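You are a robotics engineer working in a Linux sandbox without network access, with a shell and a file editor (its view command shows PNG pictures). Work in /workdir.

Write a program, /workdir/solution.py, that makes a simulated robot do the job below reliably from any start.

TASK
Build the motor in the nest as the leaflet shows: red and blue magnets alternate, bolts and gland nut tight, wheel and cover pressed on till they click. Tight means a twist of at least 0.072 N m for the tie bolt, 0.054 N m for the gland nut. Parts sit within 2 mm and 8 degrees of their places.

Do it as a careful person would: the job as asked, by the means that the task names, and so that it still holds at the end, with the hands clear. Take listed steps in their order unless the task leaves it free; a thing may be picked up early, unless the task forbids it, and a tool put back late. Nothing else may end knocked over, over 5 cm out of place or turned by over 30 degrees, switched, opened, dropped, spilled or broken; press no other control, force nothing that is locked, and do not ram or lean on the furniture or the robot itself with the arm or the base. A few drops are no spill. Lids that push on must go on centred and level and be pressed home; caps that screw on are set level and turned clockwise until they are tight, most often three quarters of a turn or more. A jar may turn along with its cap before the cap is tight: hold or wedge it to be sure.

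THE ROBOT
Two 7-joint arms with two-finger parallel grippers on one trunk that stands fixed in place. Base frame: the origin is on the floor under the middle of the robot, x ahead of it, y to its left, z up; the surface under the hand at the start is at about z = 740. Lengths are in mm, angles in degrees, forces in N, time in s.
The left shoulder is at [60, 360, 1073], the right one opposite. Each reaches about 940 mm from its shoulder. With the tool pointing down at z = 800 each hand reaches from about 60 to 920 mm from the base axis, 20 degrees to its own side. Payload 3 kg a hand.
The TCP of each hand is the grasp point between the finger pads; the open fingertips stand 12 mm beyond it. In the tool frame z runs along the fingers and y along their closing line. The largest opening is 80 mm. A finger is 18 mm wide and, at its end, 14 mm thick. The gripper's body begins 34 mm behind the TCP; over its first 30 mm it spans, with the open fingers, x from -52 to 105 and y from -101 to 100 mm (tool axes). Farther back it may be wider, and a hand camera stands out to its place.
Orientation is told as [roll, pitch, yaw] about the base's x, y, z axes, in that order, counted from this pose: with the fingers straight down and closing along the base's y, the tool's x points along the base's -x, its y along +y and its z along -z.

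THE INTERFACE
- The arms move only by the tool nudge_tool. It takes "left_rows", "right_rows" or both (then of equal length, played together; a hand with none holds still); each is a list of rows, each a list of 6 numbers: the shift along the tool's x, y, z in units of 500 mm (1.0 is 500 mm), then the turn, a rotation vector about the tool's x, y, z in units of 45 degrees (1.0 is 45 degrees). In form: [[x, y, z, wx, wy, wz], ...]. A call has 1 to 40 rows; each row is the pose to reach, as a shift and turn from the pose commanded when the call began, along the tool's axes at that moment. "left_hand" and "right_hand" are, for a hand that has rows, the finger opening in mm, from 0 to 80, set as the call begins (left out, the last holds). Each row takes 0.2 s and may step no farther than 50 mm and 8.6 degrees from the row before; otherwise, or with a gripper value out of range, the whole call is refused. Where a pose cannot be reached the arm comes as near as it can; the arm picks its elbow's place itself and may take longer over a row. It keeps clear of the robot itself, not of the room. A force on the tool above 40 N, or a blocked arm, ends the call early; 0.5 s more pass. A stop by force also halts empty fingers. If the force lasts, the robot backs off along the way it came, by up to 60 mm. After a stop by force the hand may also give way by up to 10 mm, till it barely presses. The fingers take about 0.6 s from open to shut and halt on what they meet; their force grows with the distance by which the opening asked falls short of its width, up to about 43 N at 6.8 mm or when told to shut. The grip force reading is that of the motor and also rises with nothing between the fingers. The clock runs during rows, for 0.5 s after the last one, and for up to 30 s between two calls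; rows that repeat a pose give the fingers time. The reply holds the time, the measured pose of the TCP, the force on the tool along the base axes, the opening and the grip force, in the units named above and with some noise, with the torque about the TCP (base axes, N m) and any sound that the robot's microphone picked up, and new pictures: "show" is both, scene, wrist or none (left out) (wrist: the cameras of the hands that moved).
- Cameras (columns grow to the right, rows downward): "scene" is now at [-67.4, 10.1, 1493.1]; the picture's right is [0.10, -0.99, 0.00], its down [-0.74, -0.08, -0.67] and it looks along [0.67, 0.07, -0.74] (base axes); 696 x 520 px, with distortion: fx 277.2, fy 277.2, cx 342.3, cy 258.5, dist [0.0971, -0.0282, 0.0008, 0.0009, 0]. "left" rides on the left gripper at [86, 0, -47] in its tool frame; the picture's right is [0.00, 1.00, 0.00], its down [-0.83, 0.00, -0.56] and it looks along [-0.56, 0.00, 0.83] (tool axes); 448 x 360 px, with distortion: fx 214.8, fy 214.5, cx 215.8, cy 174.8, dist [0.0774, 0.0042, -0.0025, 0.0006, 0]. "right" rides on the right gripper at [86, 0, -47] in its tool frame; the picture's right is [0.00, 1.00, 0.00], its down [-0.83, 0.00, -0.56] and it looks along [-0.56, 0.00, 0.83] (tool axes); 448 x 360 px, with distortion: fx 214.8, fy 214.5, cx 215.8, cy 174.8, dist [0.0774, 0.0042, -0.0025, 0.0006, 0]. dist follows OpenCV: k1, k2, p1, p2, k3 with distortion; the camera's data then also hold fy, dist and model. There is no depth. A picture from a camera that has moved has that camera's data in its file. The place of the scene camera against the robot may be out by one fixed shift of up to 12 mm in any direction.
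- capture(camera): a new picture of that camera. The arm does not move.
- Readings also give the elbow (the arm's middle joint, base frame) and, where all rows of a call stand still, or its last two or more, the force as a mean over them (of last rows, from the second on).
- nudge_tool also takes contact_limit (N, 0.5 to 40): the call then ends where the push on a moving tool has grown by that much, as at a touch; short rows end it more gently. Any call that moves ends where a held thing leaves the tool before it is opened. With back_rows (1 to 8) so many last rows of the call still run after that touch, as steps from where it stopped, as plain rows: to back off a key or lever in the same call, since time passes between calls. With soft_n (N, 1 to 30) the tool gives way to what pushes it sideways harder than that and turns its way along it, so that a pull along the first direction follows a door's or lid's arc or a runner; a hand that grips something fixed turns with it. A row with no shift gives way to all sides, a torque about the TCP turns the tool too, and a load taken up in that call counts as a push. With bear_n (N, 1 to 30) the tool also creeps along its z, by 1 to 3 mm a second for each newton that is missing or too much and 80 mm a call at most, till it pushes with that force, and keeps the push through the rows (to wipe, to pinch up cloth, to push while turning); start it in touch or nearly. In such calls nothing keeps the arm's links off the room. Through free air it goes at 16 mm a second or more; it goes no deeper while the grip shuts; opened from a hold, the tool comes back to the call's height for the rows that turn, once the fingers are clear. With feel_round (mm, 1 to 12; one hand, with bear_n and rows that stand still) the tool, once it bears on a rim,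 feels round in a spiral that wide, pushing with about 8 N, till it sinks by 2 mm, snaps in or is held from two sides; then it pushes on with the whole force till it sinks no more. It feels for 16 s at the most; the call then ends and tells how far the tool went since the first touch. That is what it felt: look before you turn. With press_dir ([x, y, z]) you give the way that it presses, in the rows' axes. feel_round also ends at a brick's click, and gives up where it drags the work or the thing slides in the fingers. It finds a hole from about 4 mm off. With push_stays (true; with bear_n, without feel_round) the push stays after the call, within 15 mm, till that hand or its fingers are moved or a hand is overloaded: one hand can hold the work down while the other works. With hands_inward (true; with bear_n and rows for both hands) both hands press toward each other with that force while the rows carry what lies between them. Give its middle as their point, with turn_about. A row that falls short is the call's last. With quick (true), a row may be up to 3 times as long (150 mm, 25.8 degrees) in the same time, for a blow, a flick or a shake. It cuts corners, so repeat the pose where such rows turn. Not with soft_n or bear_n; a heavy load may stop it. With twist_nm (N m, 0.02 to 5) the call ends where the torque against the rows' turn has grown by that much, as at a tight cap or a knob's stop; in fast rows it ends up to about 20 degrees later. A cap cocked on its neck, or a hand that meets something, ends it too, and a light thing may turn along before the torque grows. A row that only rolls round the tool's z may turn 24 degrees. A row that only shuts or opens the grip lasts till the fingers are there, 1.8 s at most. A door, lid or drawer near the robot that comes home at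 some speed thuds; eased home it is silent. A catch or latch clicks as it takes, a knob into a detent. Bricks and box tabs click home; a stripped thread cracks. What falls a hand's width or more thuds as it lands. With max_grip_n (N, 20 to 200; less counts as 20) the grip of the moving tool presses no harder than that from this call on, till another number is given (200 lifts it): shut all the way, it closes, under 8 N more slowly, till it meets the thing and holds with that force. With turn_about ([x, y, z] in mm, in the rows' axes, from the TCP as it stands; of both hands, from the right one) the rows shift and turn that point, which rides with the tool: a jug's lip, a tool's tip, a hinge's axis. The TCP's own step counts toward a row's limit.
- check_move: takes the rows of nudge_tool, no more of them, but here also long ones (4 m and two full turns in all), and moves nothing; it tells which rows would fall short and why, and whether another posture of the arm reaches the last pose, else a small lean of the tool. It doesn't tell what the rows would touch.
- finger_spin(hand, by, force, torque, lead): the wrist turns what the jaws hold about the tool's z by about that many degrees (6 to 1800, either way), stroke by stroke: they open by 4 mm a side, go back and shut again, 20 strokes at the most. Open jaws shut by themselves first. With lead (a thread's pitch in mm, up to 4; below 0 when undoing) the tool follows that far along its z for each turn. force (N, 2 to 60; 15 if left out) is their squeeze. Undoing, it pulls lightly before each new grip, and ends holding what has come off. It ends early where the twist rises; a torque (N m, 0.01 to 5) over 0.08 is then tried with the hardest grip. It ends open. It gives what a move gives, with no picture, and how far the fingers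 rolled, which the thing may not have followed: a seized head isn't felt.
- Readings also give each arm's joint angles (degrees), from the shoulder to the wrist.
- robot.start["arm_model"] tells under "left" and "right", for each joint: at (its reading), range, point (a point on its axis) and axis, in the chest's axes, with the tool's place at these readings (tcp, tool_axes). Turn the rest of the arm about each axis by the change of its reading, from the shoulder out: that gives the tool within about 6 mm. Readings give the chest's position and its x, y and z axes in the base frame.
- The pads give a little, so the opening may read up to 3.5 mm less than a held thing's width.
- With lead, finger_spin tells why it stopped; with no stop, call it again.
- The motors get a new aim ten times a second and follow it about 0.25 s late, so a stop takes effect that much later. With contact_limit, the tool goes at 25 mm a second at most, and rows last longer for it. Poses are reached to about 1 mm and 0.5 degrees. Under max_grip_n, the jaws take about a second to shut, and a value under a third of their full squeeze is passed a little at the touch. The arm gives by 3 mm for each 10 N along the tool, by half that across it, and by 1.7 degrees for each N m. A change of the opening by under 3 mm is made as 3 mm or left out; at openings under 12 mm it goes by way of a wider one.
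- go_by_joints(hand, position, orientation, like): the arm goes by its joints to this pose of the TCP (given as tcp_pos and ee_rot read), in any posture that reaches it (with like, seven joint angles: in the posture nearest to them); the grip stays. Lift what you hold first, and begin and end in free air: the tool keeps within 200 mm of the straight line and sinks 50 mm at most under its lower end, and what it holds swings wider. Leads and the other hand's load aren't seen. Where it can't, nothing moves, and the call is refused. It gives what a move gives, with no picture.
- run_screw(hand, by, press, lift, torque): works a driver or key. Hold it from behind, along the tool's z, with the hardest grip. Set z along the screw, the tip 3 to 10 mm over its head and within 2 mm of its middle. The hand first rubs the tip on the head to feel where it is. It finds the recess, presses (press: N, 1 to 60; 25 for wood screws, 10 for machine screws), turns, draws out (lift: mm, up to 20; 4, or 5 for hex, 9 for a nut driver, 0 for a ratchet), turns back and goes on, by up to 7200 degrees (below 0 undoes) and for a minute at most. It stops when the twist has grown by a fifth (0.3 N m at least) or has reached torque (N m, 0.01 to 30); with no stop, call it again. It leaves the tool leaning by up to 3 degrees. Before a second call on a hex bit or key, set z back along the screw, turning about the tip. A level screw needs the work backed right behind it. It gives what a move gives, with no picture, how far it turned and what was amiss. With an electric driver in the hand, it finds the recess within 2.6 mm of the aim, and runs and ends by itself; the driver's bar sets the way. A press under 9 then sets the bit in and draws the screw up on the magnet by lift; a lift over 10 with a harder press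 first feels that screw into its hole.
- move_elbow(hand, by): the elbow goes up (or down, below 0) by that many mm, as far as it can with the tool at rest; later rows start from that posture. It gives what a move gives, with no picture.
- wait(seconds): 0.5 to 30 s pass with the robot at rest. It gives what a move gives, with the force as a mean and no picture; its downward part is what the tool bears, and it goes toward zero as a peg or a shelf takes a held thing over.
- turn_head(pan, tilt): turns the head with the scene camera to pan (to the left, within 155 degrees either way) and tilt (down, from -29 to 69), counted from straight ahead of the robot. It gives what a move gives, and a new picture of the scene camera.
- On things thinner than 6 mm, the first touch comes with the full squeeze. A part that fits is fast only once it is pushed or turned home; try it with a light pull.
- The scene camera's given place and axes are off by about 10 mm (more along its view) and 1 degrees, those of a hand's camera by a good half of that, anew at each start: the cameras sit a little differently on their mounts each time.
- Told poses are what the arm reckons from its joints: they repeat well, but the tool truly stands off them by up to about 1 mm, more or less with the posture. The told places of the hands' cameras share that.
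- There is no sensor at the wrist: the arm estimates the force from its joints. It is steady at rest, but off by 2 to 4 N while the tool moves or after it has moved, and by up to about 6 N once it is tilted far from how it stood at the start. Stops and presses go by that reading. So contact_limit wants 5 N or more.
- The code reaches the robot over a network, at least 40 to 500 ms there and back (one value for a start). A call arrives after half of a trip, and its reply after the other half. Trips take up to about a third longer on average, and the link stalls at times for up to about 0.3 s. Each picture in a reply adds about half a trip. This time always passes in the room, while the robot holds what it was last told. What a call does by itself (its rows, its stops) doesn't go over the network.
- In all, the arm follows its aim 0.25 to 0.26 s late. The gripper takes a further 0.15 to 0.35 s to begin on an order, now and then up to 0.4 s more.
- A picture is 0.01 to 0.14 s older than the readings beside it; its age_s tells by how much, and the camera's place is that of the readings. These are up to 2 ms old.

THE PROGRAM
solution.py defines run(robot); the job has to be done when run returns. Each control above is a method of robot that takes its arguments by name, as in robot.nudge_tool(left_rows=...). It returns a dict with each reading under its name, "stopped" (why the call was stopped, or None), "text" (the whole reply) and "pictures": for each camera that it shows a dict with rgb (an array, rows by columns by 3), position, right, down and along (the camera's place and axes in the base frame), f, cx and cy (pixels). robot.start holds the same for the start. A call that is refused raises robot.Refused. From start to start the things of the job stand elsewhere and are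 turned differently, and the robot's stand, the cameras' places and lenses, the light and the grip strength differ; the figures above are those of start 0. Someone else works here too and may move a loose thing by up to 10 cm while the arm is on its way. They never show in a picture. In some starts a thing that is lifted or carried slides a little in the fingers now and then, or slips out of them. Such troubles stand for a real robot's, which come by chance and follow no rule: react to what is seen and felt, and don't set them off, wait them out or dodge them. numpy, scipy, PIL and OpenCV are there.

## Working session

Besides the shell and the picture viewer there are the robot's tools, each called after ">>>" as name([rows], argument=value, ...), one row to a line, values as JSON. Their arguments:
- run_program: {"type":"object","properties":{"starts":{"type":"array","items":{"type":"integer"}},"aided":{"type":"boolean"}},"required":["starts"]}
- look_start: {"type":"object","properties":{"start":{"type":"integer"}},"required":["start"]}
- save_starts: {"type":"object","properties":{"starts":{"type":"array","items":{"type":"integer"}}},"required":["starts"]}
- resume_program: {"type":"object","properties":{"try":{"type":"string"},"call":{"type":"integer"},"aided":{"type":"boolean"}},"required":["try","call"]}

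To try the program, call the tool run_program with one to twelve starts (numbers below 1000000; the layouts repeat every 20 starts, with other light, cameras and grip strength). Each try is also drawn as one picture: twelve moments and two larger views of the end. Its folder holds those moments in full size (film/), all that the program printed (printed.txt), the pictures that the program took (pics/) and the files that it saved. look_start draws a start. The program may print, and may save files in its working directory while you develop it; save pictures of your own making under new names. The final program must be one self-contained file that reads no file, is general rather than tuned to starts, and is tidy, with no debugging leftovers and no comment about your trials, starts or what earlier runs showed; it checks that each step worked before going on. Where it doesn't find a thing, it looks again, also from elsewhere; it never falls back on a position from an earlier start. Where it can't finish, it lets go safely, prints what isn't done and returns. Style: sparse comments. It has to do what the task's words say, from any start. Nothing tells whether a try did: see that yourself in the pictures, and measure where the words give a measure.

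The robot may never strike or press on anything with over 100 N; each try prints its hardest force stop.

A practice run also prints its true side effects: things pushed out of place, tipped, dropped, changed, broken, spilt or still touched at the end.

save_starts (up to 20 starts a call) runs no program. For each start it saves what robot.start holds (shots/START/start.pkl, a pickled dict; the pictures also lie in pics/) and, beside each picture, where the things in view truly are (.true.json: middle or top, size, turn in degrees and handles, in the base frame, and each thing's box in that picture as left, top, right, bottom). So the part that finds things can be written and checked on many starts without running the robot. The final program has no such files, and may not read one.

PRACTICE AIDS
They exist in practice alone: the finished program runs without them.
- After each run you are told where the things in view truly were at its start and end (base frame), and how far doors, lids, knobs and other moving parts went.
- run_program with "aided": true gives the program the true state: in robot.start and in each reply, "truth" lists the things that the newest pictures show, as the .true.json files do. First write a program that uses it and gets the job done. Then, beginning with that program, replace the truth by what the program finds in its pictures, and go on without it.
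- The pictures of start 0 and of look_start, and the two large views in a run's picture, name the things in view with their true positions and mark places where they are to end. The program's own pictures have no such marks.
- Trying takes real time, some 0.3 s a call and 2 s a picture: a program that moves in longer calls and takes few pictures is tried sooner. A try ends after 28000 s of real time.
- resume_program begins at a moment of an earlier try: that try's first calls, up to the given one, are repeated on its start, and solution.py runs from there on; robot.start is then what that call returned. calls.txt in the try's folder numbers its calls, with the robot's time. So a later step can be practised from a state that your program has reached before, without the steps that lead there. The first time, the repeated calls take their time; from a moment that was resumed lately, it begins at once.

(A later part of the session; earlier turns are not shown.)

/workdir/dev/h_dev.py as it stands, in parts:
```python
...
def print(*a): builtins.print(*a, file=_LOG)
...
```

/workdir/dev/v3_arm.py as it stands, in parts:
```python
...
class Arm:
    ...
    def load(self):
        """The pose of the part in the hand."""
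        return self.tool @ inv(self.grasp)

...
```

>>> run_program(starts=[210,211,212,213,214,215,217,218,219], aided=true)

```text
start 210: the program ran to its end; ended at 220 s after 63 calls; force stops 0; side effects: none; picture: runs/025_start210/film.png
truly, at the start (base frame, mm): front flange middle [641.0, 559.0, 747.0], turned 171.0 degrees; wound stator middle [880.0, 458.0, 766.0], turned 60.0 degrees; rear shield middle [852.0, 562.0, 752.0], turned -166.0 degrees; slotted rotor middle [830.0, 76.0, 797.0], turned -34.0 degrees; sealed bearing middle [750.0, 311.0, 761.0], turned -90.0 degrees; sealed bearing middle [750.0, 369.0, 761.0], turned -90.0 degrees; balance ring middle [750.0, 427.0, 761.0], turned -90.0 degrees; preload washer middle [750.0, 485.0, 758.0], turned -90.0 degrees; red magnet middle [620.0, -16.0, 759.0], turned -90.0 degrees; blue magnet middle [620.0, -88.0, 759.0], turned -90.0 degrees; red magnet middle [620.0, -52.0, 759.0], turned -90.0 degrees; blue magnet middle [620.0, -124.0, 759.0], turned -90.0 degrees; hall board middle [635.0, -210.0, 761.0], turned -90.0 degrees; tie bolt middle [775.0, 9.0, 779.0], turned -90.0 degrees; tie bolt middle [775.0, -27.0, 779.0], turned -90.0 degrees; tie bolt middle [775.0, -63.0, 779.0], turned -90.0 degrees
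truly, at the end (base frame, mm): front flange middle [641.0, 559.0, 747.0], turned 171.0 degrees; slotted rotor middle [830.0, 76.0, 797.0], turned -34.0 degrees; sealed bearing middle [750.0, 311.0, 761.0], turned -90.0 degrees; red magnet middle [620.0, -16.0, 759.0], turned -90.0 degrees; blue magnet middle [620.0, -88.0, 759.0], turned -90.0 degrees; red magnet middle [620.0, -52.0, 759.0], turned -90.0 degrees; blue magnet middle [620.0, -124.0, 759.0], turned -90.0 degrees; hall board middle [635.0, -210.0, 761.0], turned -90.0 degrees; tie bolt middle [775.0, 9.0, 779.0], turned -90.0 degrees; tie bolt middle [775.0, -27.0, 779.0], turned -90.0 degrees; tie bolt middle [775.0, -63.0, 779.0], turned -90.0 degrees; tie bolt middle [775.0, -99.0, 779.0], turned -90.0 degrees; encoder wheel middle [825.0, -136.0, 745.0], turned 84.0 degrees; encoder cover middle [661.0, -358.0, 756.0], turned -36.0 degrees; gland nut middle [651.0, 223.0, 748.0], turned 133.0 degrees; motor leaflet middle [1003.0, 43.0, 873.0], turned -84.0 degrees
truly, parts that move: way bar (green end pushed in: it drives in; red: o slides from -5 (shut) to 5 (open) mm: 5 at the start, 5 to 5 on the way, 5 at the end; electric cross screwdriver shaft turns from 0 (shut) to 360 (open) degrees: 0 at the start, 0 to 0 on the way, 0 at the end

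start 211: the program ran to its end; ended at 238 s after 65 calls; force stops 0; side effects: none; picture: runs/025_start211/film.png
truly, at the start (base frame, mm): front flange middle [570.0, 337.0, 747.0], turned -144.0 degrees; wound stator middle [521.0, 110.0, 766.0], turned -104.0 degrees; rear shield middle [447.0, 473.0, 752.0], turned 45.0 degrees; slotted rotor middle [819.0, 342.0, 797.0], turned 142.0 degrees; sealed bearing middle [750.0, 361.0, 761.0], turned -90.0 degrees; sealed bearing middle [750.0, 419.0, 761.0], turned -90.0 degrees; balance ring middle [750.0, 477.0, 761.0], turned -90.0 degrees; preload washer middle [750.0, 535.0, 758.0], turned -90.0 degrees; red magnet middle [620.0, 34.0, 759.0], turned -90.0 degrees; blue magnet middle [620.0, -38.0, 759.0], turned -90.0 degrees; red magnet middle [620.0, -2.0, 759.0], turned -90.0 degrees; blue magnet middle [620.0, -74.0, 759.0], turned -90.0 degrees; hall board middle [635.0, -160.0, 761.0], turned -90.0 degrees; tie bolt middle [775.0, 59.0, 779.0], turned -90.0 degrees; tie bolt middle [775.0, 23.0, 779.0], turned -90.0 degrees; tie bolt middle [775.0, -13.0, 779.0], turned -90.0 degrees
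truly, at the end (base frame, mm): front flange middle [570.0, 337.0, 747.0], turned -144.0 degrees; wound stator middle [521.0, 110.0, 766.0], turned -104.0 degrees; rear shield middle [447.0, 473.0, 752.0], turned 45.0 degrees; slotted rotor middle [819.0, 342.0, 797.0], turned 142.0 degrees; sealed bearing middle [750.0, 361.0, 761.0], turned -90.0 degrees; sealed bearing middle [750.0, 419.0, 761.0], turned -90.0 degrees; balance ring middle [750.0, 477.0, 761.0], turned -90.0 degrees; preload washer middle [750.0, 535.0, 758.0], turned -90.0 degrees; red magnet middle [620.0, 34.0, 759.0], turned -90.0 degrees; blue magnet middle [620.0, -38.0, 759.0], turned -90.0 degrees; red magnet middle [620.0, -2.0, 759.0], turned -90.0 degrees; blue magnet middle [620.0, -74.0, 759.0], turned -90.0 degrees; hall board middle [635.0, -160.0, 761.0], turned -90.0 degrees; tie bolt middle [775.0, 59.0, 779.0], turned -90.0 degrees; tie bolt middle [775.0, 23.0, 779.0], turned -90.0 degrees; tie bolt middle [775.0, -13.0, 779.0], turned -90.0 degrees

start 212: the program ran to its end; ended at 237 s after 62 calls; force stops 0; side effects: none; picture: runs/025_start212/film.png
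truly, at the start (base frame, mm): front flange middle [606.0, 318.0, 747.0], turned -53.0 degrees; wound stator middle [489.0, 80.0, 766.0], turned 163.0 degrees; rear shield middle [494.0, 512.0, 752.0], turned 138.0 degrees; slotted rotor middle [522.0, 272.0, 797.0], turned 104.0 degrees; sealed bearing middle [700.0, 311.0, 761.0], turned -90.0 degrees; sealed bearing middle [700.0, 369.0, 761.0], turned -90.0 degrees; balance ring middle [700.0, 427.0, 761.0], turned -90.0 degrees; preload washer middle [700.0, 485.0, 758.0], turned -90.0 degrees; red magnet middle [570.0, -16.0, 759.0], turned -90.0 degrees; blue magnet middle [570.0, -88.0, 759.0], turned -90.0 degrees; red magnet middle [570.0, -52.0, 759.0], turned -90.0 degrees; blue magnet middle [570.0, -124.0, 759.0], turned -90.0 degrees; hall board middle [585.0, -210.0, 761.0], turned -90.0 degrees; tie bolt middle [725.0, 9.0, 779.0], turned -90.0 degrees; tie bolt middle [725.0, -27.0, 779.0], turned -90.0 degrees; tie bolt middle [725.0, -63.0, 779.0], turned -90.0 degrees
truly, at the end (base frame, mm): front flange middle [606.0, 318.0, 747.0], turned -53.0 degrees; wound stator middle [489.0, 80.0, 766.0], turned 163.0 degrees; rear shield middle [494.0, 512.0, 752.0], turned 138.0 degrees; slotted rotor middle [522.0, 272.0, 797.0], turned 104.0 degrees; sealed bearing middle [700.0, 311.0, 761.0], turned -90.0 degrees; preload washer middle [700.0, 485.0, 758.0], turned -90.0 degrees; red magnet middle [570.0, -16.0, 759.0], turned -90.0 degrees; blue magnet middle [570.0, -88.0, 759.0], turned -90.0 degrees; red magnet middle [570.0, -52.0, 759.0], turned -90.0 degrees; blue magnet middle [570.0, -124.0, 759.0], turned -90.0 degrees; hall board middle [585.0, -210.0, 761.0], turned -90.0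 degrees; tie bolt middle [725.0, 9.0, 779.0], turned -90.0 degrees; tie bolt middle [725.0, -27.0, 779.0], turned -90.0 degrees; tie bolt middle [725.0, -63.0, 779.0], turned -90.0 degrees; tie bolt middle [725.0, -99.0, 779.0], turned -90.0 degrees; encoder wheel middle [627.0, -278.0, 745.0], turned 126.0 degrees
truly, parts that move: way bar (green end pushed in: it drives in; red: o slides from -5 (shut) to 5 (open) mm: 5 at the start, 5 to 5 on the way, 5 at the end

start 213: the program ran to its end; ended at 241 s after 62 calls; force stops 0; side effects: none; picture: runs/025_start213/film.png
truly, at the start (base frame, mm): front flange middle [522.0, 256.0, 747.0], turned 145.0 degrees; wound stator middle [797.0, 451.0, 766.0], turned -37.0 degrees; rear shield middle [582.0, 368.0, 752.0], turned -123.0 degrees; slotted rotor middle [477.0, 159.0, 797.0], turned -33.0 degrees; sealed bearing middle [700.0, 311.0, 761.0], turned -90.0 degrees; sealed bearing middle [700.0, 369.0, 761.0], turned -90.0 degrees; balance ring middle [700.0, 427.0, 761.0], turned -90.0 degrees; preload washer middle [700.0, 485.0, 758.0], turned -90.0 degrees; red magnet middle [570.0, -16.0, 759.0], turned -90.0 degrees; blue magnet middle [570.0, -88.0, 759.0], turned -90.0 degrees; red magnet middle [570.0, -52.0, 759.0], turned -90.0 degrees; blue magnet middle [570.0, -124.0, 759.0], turned -90.0 degrees; hall board middle [585.0, -210.0, 761.0], turned -90.0 degrees; tie bolt middle [725.0, 9.0, 779.0], turned -90.0 degrees; tie bolt middle [725.0, -27.0, 779.0], turned -90.0 degrees; tie bolt middle [725.0, -63.0, 779.0], turned -90.0 degrees
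truly, at the end (base frame, mm): front flange middle [522.0, 256.0, 747.0], turned 145.0 degrees; wound stator middle [797.0, 451.0, 766.0], turned -37.0 degrees; rear shield middle [582.0, 368.0, 752.0], turned -123.0 degrees; slotted rotor middle [477.0, 159.0, 797.0], turned -33.0 degrees; sealed bearing middle [700.0, 311.0, 761.0], turned -90.0 degrees; sealed bearing middle [700.0, 369.0, 761.0], turned -90.0 degrees; balance ring middle [700.0, 427.0, 761.0], turned -90.0 degrees; preload washer middle [700.0, 485.0, 758.0], turned -90.0 degrees; red magnet middle [570.0, -16.0, 759.0], turned -90.0 degrees; blue magnet middle [570.0, -88.0, 759.0], turned -90.0 degrees; red magnet middle [570.0, -52.0, 759.0], turned -90.0 degrees; blue magnet middle [570.0, -124.0, 759.0], turned -90.0 degrees; hall board middle [585.0, -210.0, 761.0], turned -90.0 degrees; tie bolt middle [725.0, 9.0, 779.0], turned -90.0 degrees; tie bolt middle [725.0, -27.0, 779.0], turned -90.0 degrees; tie bolt middle [725.0, -99.0, 779.0], turned -90.0 degrees

start 214: the program ran to its end; ended at 241 s after 67 calls; force stops 0; side effects: none; picture: runs/025_start214/film.png
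truly, at the start (base frame, mm): front flange middle [508.0, 1.0, 747.0], turned -64.0 degrees; wound stator middle [778.0, 342.0, 766.0], turned 19.0 degrees; rear shield middle [410.0, -9.0, 752.0], turned 140.0 degrees; slotted rotor middle [432.0, 333.0, 797.0], turned 156.0 degrees; sealed bearing middle [700.0, 211.0, 761.0], turned -90.0 degrees; sealed bearing middle [700.0, 269.0, 761.0], turned -90.0 degrees; balance ring middle [700.0, 327.0, 761.0], turned -88.0 degrees; preload washer middle [700.0, 385.0, 758.0], turned -90.0 degrees; red magnet middle [570.0, -116.0, 759.0], turned -90.0 degrees; blue magnet middle [570.0, -188.0, 759.0], turned -90.0 degrees; red magnet middle [570.0, -152.0, 759.0], turned -90.0 degrees; blue magnet middle [570.0, -224.0, 759.0], turned -90.0 degrees; hall board middle [585.0, -310.0, 761.0], turned -90.0 degrees; tie bolt middle [725.0, -91.0, 779.0], turned -90.0 degrees; tie bolt middle [725.0, -127.0, 779.0], turned -90.0 degrees; tie bolt middle [725.0, -163.0, 779.0], turned -90.0 degrees
truly, at the end (base frame, mm): front flange middle [508.0, 1.0, 747.0], turned -64.0 degrees; wound stator middle [778.0, 342.0, 766.0], turned 19.0 degrees; rear shield middle [410.0, -9.0, 752.0], turned 140.0 degrees; slotted rotor middle [432.0, 333.0, 797.0], turned 156.0 degrees; sealed bearing middle [700.0, 211.0, 761.0], turned -90.0 degrees; sealed bearing middle [700.0, 269.0, 761.0], turned -90.0 degrees; balance ring middle [700.0, 327.0, 761.0], turned -88.0 degrees; red magnet middle [570.0, -116.0, 759.0], turned -90.0 degrees; blue magnet middle [570.0, -188.0, 759.0], turned -90.0 degrees; red magnet middle [570.0, -152.0, 759.0], turned -90.0 degrees; blue magnet middle [570.0, -224.0, 759.0], turned -90.0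 degrees; hall board middle [585.0, -310.0, 761.0], turned -90.0 degrees; tie bolt middle [725.0, -163.0, 779.0], turned -90.0 degrees; tie bolt middle [725.0, -199.0, 779.0], turned -90.0 degrees; encoder wheel middle [503.0, -91.0, 745.0], turned 55.0 degrees; encoder cover middle [614.0, 121.0, 756.0], turned 108.0 degrees

start 215: the program ran to its end; ended at 234 s after 65 calls; force stops 0; side effects: none; picture: runs/025_start215/film.png
truly, at the start (base frame, mm): front flange middle [640.0, -159.0, 747.0], turned 136.0 degrees; wound stator middle [775.0, 341.0, 766.0], turned 104.0 degrees; rear shield middle [627.0, 240.0, 752.0], turned -179.0 degrees; slotted rotor middle [623.0, 463.0, 797.0], turned -156.0 degrees; sealed bearing middle [700.0, 211.0, 761.0], turned -90.0 degrees; sealed bearing middle [700.0, 269.0, 761.0], turned -90.0 degrees; balance ring middle [700.0, 327.0, 761.0], turned -90.0 degrees; preload washer middle [700.0, 385.0, 758.0], turned -90.0 degrees; red magnet middle [570.0, -116.0, 759.0], turned -90.0 degrees; blue magnet middle [570.0, -188.0, 759.0], turned -90.0 degrees; red magnet middle [570.0, -152.0, 759.0], turned -90.0 degrees; blue magnet middle [570.0, -224.0, 759.0], turned -90.0 degrees; hall board middle [585.0, -310.0, 761.0], turned -90.0 degrees; tie bolt middle [725.0, -91.0, 779.0], turned -90.0 degrees; tie bolt middle [725.0, -127.0, 779.0], turned -90.0 degrees; tie bolt middle [725.0, -163.0, 779.0], turned -90.0 degrees
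truly, at the end (base frame, mm): front flange middle [640.0, -159.0, 747.0], turned 136.0 degrees; wound stator middle [775.0, 341.0, 766.0], turned 104.0 degrees; rear shield middle [627.0, 240.0, 752.0], turned -179.0 degrees; slotted rotor middle [623.0, 463.0, 797.0], turned -156.0 degrees; sealed bearing middle [700.0, 211.0, 761.0], turned -90.0 degrees; sealed bearing middle [700.0, 269.0, 761.0], turned -90.0 degrees; balance ring middle [700.0, 327.0, 761.0], turned -90.0 degrees; preload washer middle [700.0, 385.0, 758.0], turned -90.0 degrees; red magnet middle [570.0, -116.0, 759.0], turned -90.0 degrees; blue magnet middle [570.0, -188.0, 759.0], turned -90.0 degrees; red magnet middle [570.0, -152.0, 759.0], turned -90.0 degrees; blue magnet middle [570.0, -224.0, 759.0], turned -90.0 degrees; hall board middle [585.0, -310.0, 761.0], turned -90.0 degrees; tie bolt middle [725.0, -91.0, 779.0], turned -90.0 degrees; tie bolt middle [725.0, -127.0, 779.0], turned -90.0 degrees; tie bolt middle [725.0, -163.0, 779.0], turned -90.0 degrees
truly, parts that move: way bar (green end pushed in: it drives in; red: o slides from -5 (shut) to 5 (open) mm: 5 at the start, 5 to 5 on the way, 5 at the end

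start 217: the program ran to its end; ended at 217 s after 64 calls; force stops 0; side effects: none; picture: runs/025_start217/film.png
truly, at the start (base frame, mm): front flange middle [599.0, 475.0, 747.0], turned 33.0 degrees; wound stator middle [578.0, 301.0, 766.0], turned -71.0 degrees; rear shield middle [519.0, 179.0, 752.0], turned 71.0 degrees; slotted rotor middle [765.0, 254.0, 797.0], turned -22.0 degrees; sealed bearing middle [700.0, 361.0, 761.0], turned -90.0 degrees; sealed bearing middle [700.0, 419.0, 761.0], turned -90.0 degrees; balance ring middle [700.0, 477.0, 761.0], turned -90.0 degrees; preload washer middle [700.0, 535.0, 758.0], turned -90.0 degrees; red magnet middle [570.0, 34.0, 759.0], turned -90.0 degrees; blue magnet middle [570.0, -38.0, 759.0], turned -90.0 degrees; red magnet middle [570.0, -2.0, 759.0], turned -90.0 degrees; blue magnet middle [570.0, -74.0, 759.0], turned -90.0 degrees; hall board middle [585.0, -160.0, 761.0], turned -90.0 degrees; tie bolt middle [725.0, 59.0, 779.0], turned -90.0 degrees; tie bolt middle [725.0, 23.0, 779.0], turned -90.0 degrees; tie bolt middle [725.0, -13.0, 779.0], turned -90.0 degrees
truly, at the end (base frame, mm): front flange middle [599.0, 475.0, 747.0], turned 33.0 degrees; wound stator middle [578.0, 301.0, 766.0], turned -71.0 degrees; rear shield middle [519.0, 179.0, 752.0], turned 71.0 degrees; slotted rotor middle [765.0, 254.0, 797.0], turned -22.0 degrees; sealed bearing middle [700.0, 361.0, 761.0], turned -90.0 degrees; sealed bearing middle [700.0, 419.0, 761.0], turned -90.0 degrees; balance ring middle [700.0, 477.0, 761.0], turned -90.0 degrees; red magnet middle [570.0, 34.0, 759.0], turned -90.0 degrees; blue magnet middle [570.0, -38.0, 759.0], turned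 -90.0 degrees; red magnet middle [570.0, -2.0, 759.0], turned -90.0 degrees; blue magnet middle [570.0, -74.0, 759.0], turned -90.0 degrees; hall board middle [585.0, -160.0, 761.0], turned -90.0 degrees; tie bolt middle [725.0, 59.0, 779.0], turned -90.0 degrees; tie bolt middle [725.0, 23.0, 779.0], turned -90.0 degrees; tie bolt middle [725.0, -13.0, 779.0], turned -90.0 degrees; tie bolt middle [725.0, -49.0, 779.0], turned -90.0 degrees

start 218: the program ran to its end; ended at 251 s after 66 calls; force stops 0; side effects: none; picture: runs/025_start218/film.png
truly, at the start (base frame, mm): front flange middle [567.0, 583.0, 747.0], turned -62.0 degrees; wound stator middle [472.0, 69.0, 766.0], turned 175.0 degrees; rear shield middle [748.0, 504.0, 752.0], turned -163.0 degrees; slotted rotor middle [666.0, 193.0, 801.0], turned 47.0 degrees; sealed bearing middle [650.0, 311.0, 761.0], turned -90.0 degrees; sealed bearing middle [650.0, 369.0, 761.0], turned -90.0 degrees; balance ring middle [650.0, 427.0, 761.0], turned -90.0 degrees; preload washer middle [650.0, 485.0, 758.0], turned -90.0 degrees; red magnet middle [520.0, -16.0, 759.0], turned -90.0 degrees; blue magnet middle [520.0, -88.0, 759.0], turned -90.0 degrees; red magnet middle [520.0, -52.0, 759.0], turned -90.0 degrees; blue magnet middle [520.0, -124.0, 759.0], turned -90.0 degrees; hall board middle [535.0, -210.0, 761.0], turned -90.0 degrees; tie bolt middle [675.0, 9.0, 779.0], turned -90.0 degrees; tie bolt middle [675.0, -27.0, 779.0], turned -90.0 degrees; tie bolt middle [675.0, -63.0, 779.0], turned -90.0 degrees
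truly, at the end (base frame, mm): front flange middle [567.0, 583.0, 747.0], turned -62.0 degrees; wound stator middle [472.0, 69.0, 766.0], turned 175.0 degrees; rear shield middle [748.0, 504.0, 752.0], turned -163.0 degrees; slotted rotor middle [666.0, 193.0, 801.0], turned 47.0 degrees; sealed bearing middle [650.0, 311.0, 761.0], turned -90.0 degrees; sealed bearing middle [650.0, 369.0, 761.0], turned -90.0 degrees; balance ring middle [650.0, 427.0, 761.0], turned -90.0 degrees; preload washer middle [650.0, 485.0, 758.0], turned -90.0 degrees; red magnet middle [520.0, -16.0, 759.0], turned -90.0 degrees; blue magnet middle [520.0, -88.0, 759.0], turned -90.0 degrees; red magnet middle [520.0, -52.0, 759.0], turned -90.0 degrees; blue magnet middle [520.0, -124.0, 759.0], turned -90.0 degrees; hall board middle [535.0, -210.0, 761.0], turned -90.0 degrees; tie bolt middle [675.0, 9.0, 779.0], turned -90.0 degrees; tie bolt middle [675.0, -27.0, 779.0], turned -90.0 degrees; tie bolt middle [675.0, -63.0, 779.0], turned -90.0 degrees
truly, parts that move: way bar (green end pushed in: it drives in; red: o slides from -5 (shut) to 5 (open) mm: 5 at the start, 5 to 5 on the way, 5 at the end

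start 219: the program ran to its end; ended at 231 s after 66 calls; force stops 0; side effects: none; picture: runs/025_start219/film.png
truly, at the start (base frame, mm): front flange middle [848.0, 358.0, 747.0], turned 18.0 degrees; wound stator middle [444.0, -18.0, 766.0], turned 124.0 degrees; rear shield middle [767.0, 180.0, 752.0], turned -5.0 degrees; slotted rotor middle [726.0, 14.0, 797.0], turned 109.0 degrees; sealed bearing middle [700.0, 211.0, 761.0], turned -90.0 degrees; sealed bearing middle [700.0, 269.0, 761.0], turned -90.0 degrees; balance ring middle [700.0, 327.0, 761.0], turned -90.0 degrees; preload washer middle [700.0, 385.0, 758.0], turned -90.0 degrees; red magnet middle [570.0, -116.0, 759.0], turned -90.0 degrees; blue magnet middle [570.0, -188.0, 759.0], turned -90.0 degrees; red magnet middle [570.0, -152.0, 759.0], turned -90.0 degrees; blue magnet middle [570.0, -224.0, 759.0], turned -90.0 degrees; hall board middle [585.0, -310.0, 761.0], turned -90.0 degrees; tie bolt middle [725.0, -91.0, 779.0], turned -90.0 degrees; tie bolt middle [725.0, -127.0, 779.0], turned -90.0 degrees; tie bolt middle [725.0, -163.0, 779.0], turned -90.0 degrees
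truly, at the end (base frame, mm): front flange middle [848.0, 358.0, 747.0], turned 18.0 degrees; wound stator middle [444.0, -18.0, 766.0], turned 124.0 degrees; rear shield middle [767.0, 180.0, 752.0], turned -5.0 degrees; slotted rotor middle [726.0, 14.0, 797.0], turned 109.0 degrees; sealed bearing middle [700.0, 211.0, 761.0], turned -90.0 degrees; sealed bearing middle [700.0, 269.0, 761.0], turned -90.0 degrees; balance ring middle [700.0, 327.0, 761.0], turned -90.0 degrees; red magnet middle [570.0, -116.0, 759.0], turned -90.0 degrees; blue magnet middle [570.0, -188.0, 759.0], turned -90.0 degrees; red magnet middle [570.0, -152.0, 759.0], turned -90.0 degrees; blue magnet middle [570.0, -224.0, 759.0], turned -90.0 degrees; hall board middle [585.0, -310.0, 761.0], turned -90.0 degrees; tie bolt middle [725.0, -91.0, 779.0], turned -90.0 degrees; tie bolt middle [725.0, -127.0, 779.0], turned -90.0 degrees; tie bolt middle [725.0, -163.0, 779.0], turned -90.0 degrees; tie bolt middle [725.0, -199.0, 779.0], turned -90.0 degrees
```

```bash
cd /workdir/dev; grep -h "^   \[\|Error\|Trouble" ../runs/025_*/log.txt | grep -v move_elbow | cut -c1-200 | head -8; python3 - <<'E'
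import pickle,numpy as np,glob
N=pickle.load(open('nests.pkl','rb')); L={}
for s in range(20):
    f=glob.glob(f'../runs/02[45]_start{200+s}/truth.pkl')
    if not f: continue
    T=pickle.load(open(f[0],'rb')); L[s]={k.split()[-1]:(*v['centre'][:2],v['foot_top_z'][0],v['yaw']) for k,v in T.items() if k.split()[-1] in ('wheel','cover','nut','flange','stator','shield','rotor')}
    if s>9: print(s,N[s][:2],{k:(np.array(v[:2])-N[s][:2]).round().astype(int).tolist() for k,v in L[s].items() if k in ('wheel','cover','nut')}, [l for l in open(f[0].replace('truth.pkl','log.txt')) if l.startswith('nest')][1].strip())
L[16]={"flange":(412,68,740,-48),"stator":(430,-134,740,120),"shield":(508,291,740,-47),"rotor":(725,112,740,91),"wheel":(610,-397,740,0),"cover":(451,-458,740,0),"nut":(323,-277,740,0)}
pickle.dump(L,open('layouts.pkl','wb')); print({s:len(v) for s,v in L.items()})
E
```

```text
10 [670. 100.] {'wheel': [155, -236], 'cover': [-9, -458], 'nut': [-19, 123]} nest (669.8,99.3,740.0 y0.1 t0.0)
11 [670. 150.] {'wheel': [163, -74], 'cover': [-97, 66], 'nut': [151, 9]} nest (669.5,149.1,740.0 y-0.0 t0.0)
12 [620. 100.] {'wheel': [7, -378], 'cover': [-139, 76], 'nut': [98, 21]} nest (620.9,101.0,740.0 y0.0 t0.0)
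13 [620. 100.] {'wheel': [36, -252], 'cover': [-177, -160], 'nut': [6, 95]} nest (619.4,99.6,740.0 y-0.1 t0.0)
14 [620.   0.] {'wheel': [-117, -91], 'cover': [-6, 121], 'nut': [145, -39]} nest (619.8,-0.3,740.0 y-0.1 t0.0)
15 [620.   0.] {'wheel': [-242, -287], 'cover': [186, -199], 'nut': [163, -8]} nest (619.8,-0.4,740.0 y-0.1 t0.0)
17 [620. 150.] {'wheel': [-114, -242], 'cover': [-223, -19], 'nut': [145, 28]} nest (620.5,149.8,740.0 y-0.1 t0.0)
18 [570. 100.] {'wheel': [-101, -300], 'cover': [-179, -122], 'nut': [-122, -364]} nest (570.1,100.6,740.0 y-0.1 t0.0)
19 [620.   0.] {'wheel': [-153, -399], 'cover': [-85, 104], 'nut': [-210, -115]} nest (620.1,0.1,740.0 y0.0 t0.0)
{0: 7, 1: 7, 2: 7, 3: 7, 4: 7, 5: 7, 6: 7, 7: 7, 8: 7, 9: 7, 10: 7, 11: 7, 12: 7, 13: 7, 14: 7, 15: 7, 17: 7, 18: 7, 19: 7, 16: 7}
```

```bash
cd /workdir; ls dev; wc -l dev/v*.py; ls runs | tail -30; nproc; free -g
```

```text
base.py
dv.py
e1.py
fix16.pkl
h_dev.py
h_log.py
lay.py
layouts.pkl
lg.py
meas.py
mk.py
nests.pkl
old
qcal.py
sheet.py
survey.pkl
survey2.pkl
t1.py
t2.py
t3.py
t4.py
t5.py
t6.py
t7.py
t8.py
t9.py
v1_geom.py
v2_parts.py
v3_arm.py
v4_bench.py
v5_sight.py
v6_hands.py
v7_job.py
x.py
x1.py
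x2.py
x3.py
  432 dev/v1_geom.py
  116 dev/v2_parts.py
  242 dev/v3_arm.py
  130 dev/v4_bench.py
  134 dev/v5_sight.py
  176 dev/v6_hands.py
   73 dev/v7_job.py
 1303 total
015_start36
015_start56
016_start36
016_start56
017_start36
018_start36
019_start36
020_start36
021_start36
022_start36
023_start36
024_start200
024_start201
024_start202
024_start203
024_start204
024_start205
024_start206
024_start207
024_start208
024_start209
025_start210
025_start211
025_start212
025_start213
025_start214
025_start215
025_start217
025_start218
025_start219
2
               total        used        free      shared  buff/cache   available
Mem:               3           0           3           0           0           3
Swap:              0           0           0
```

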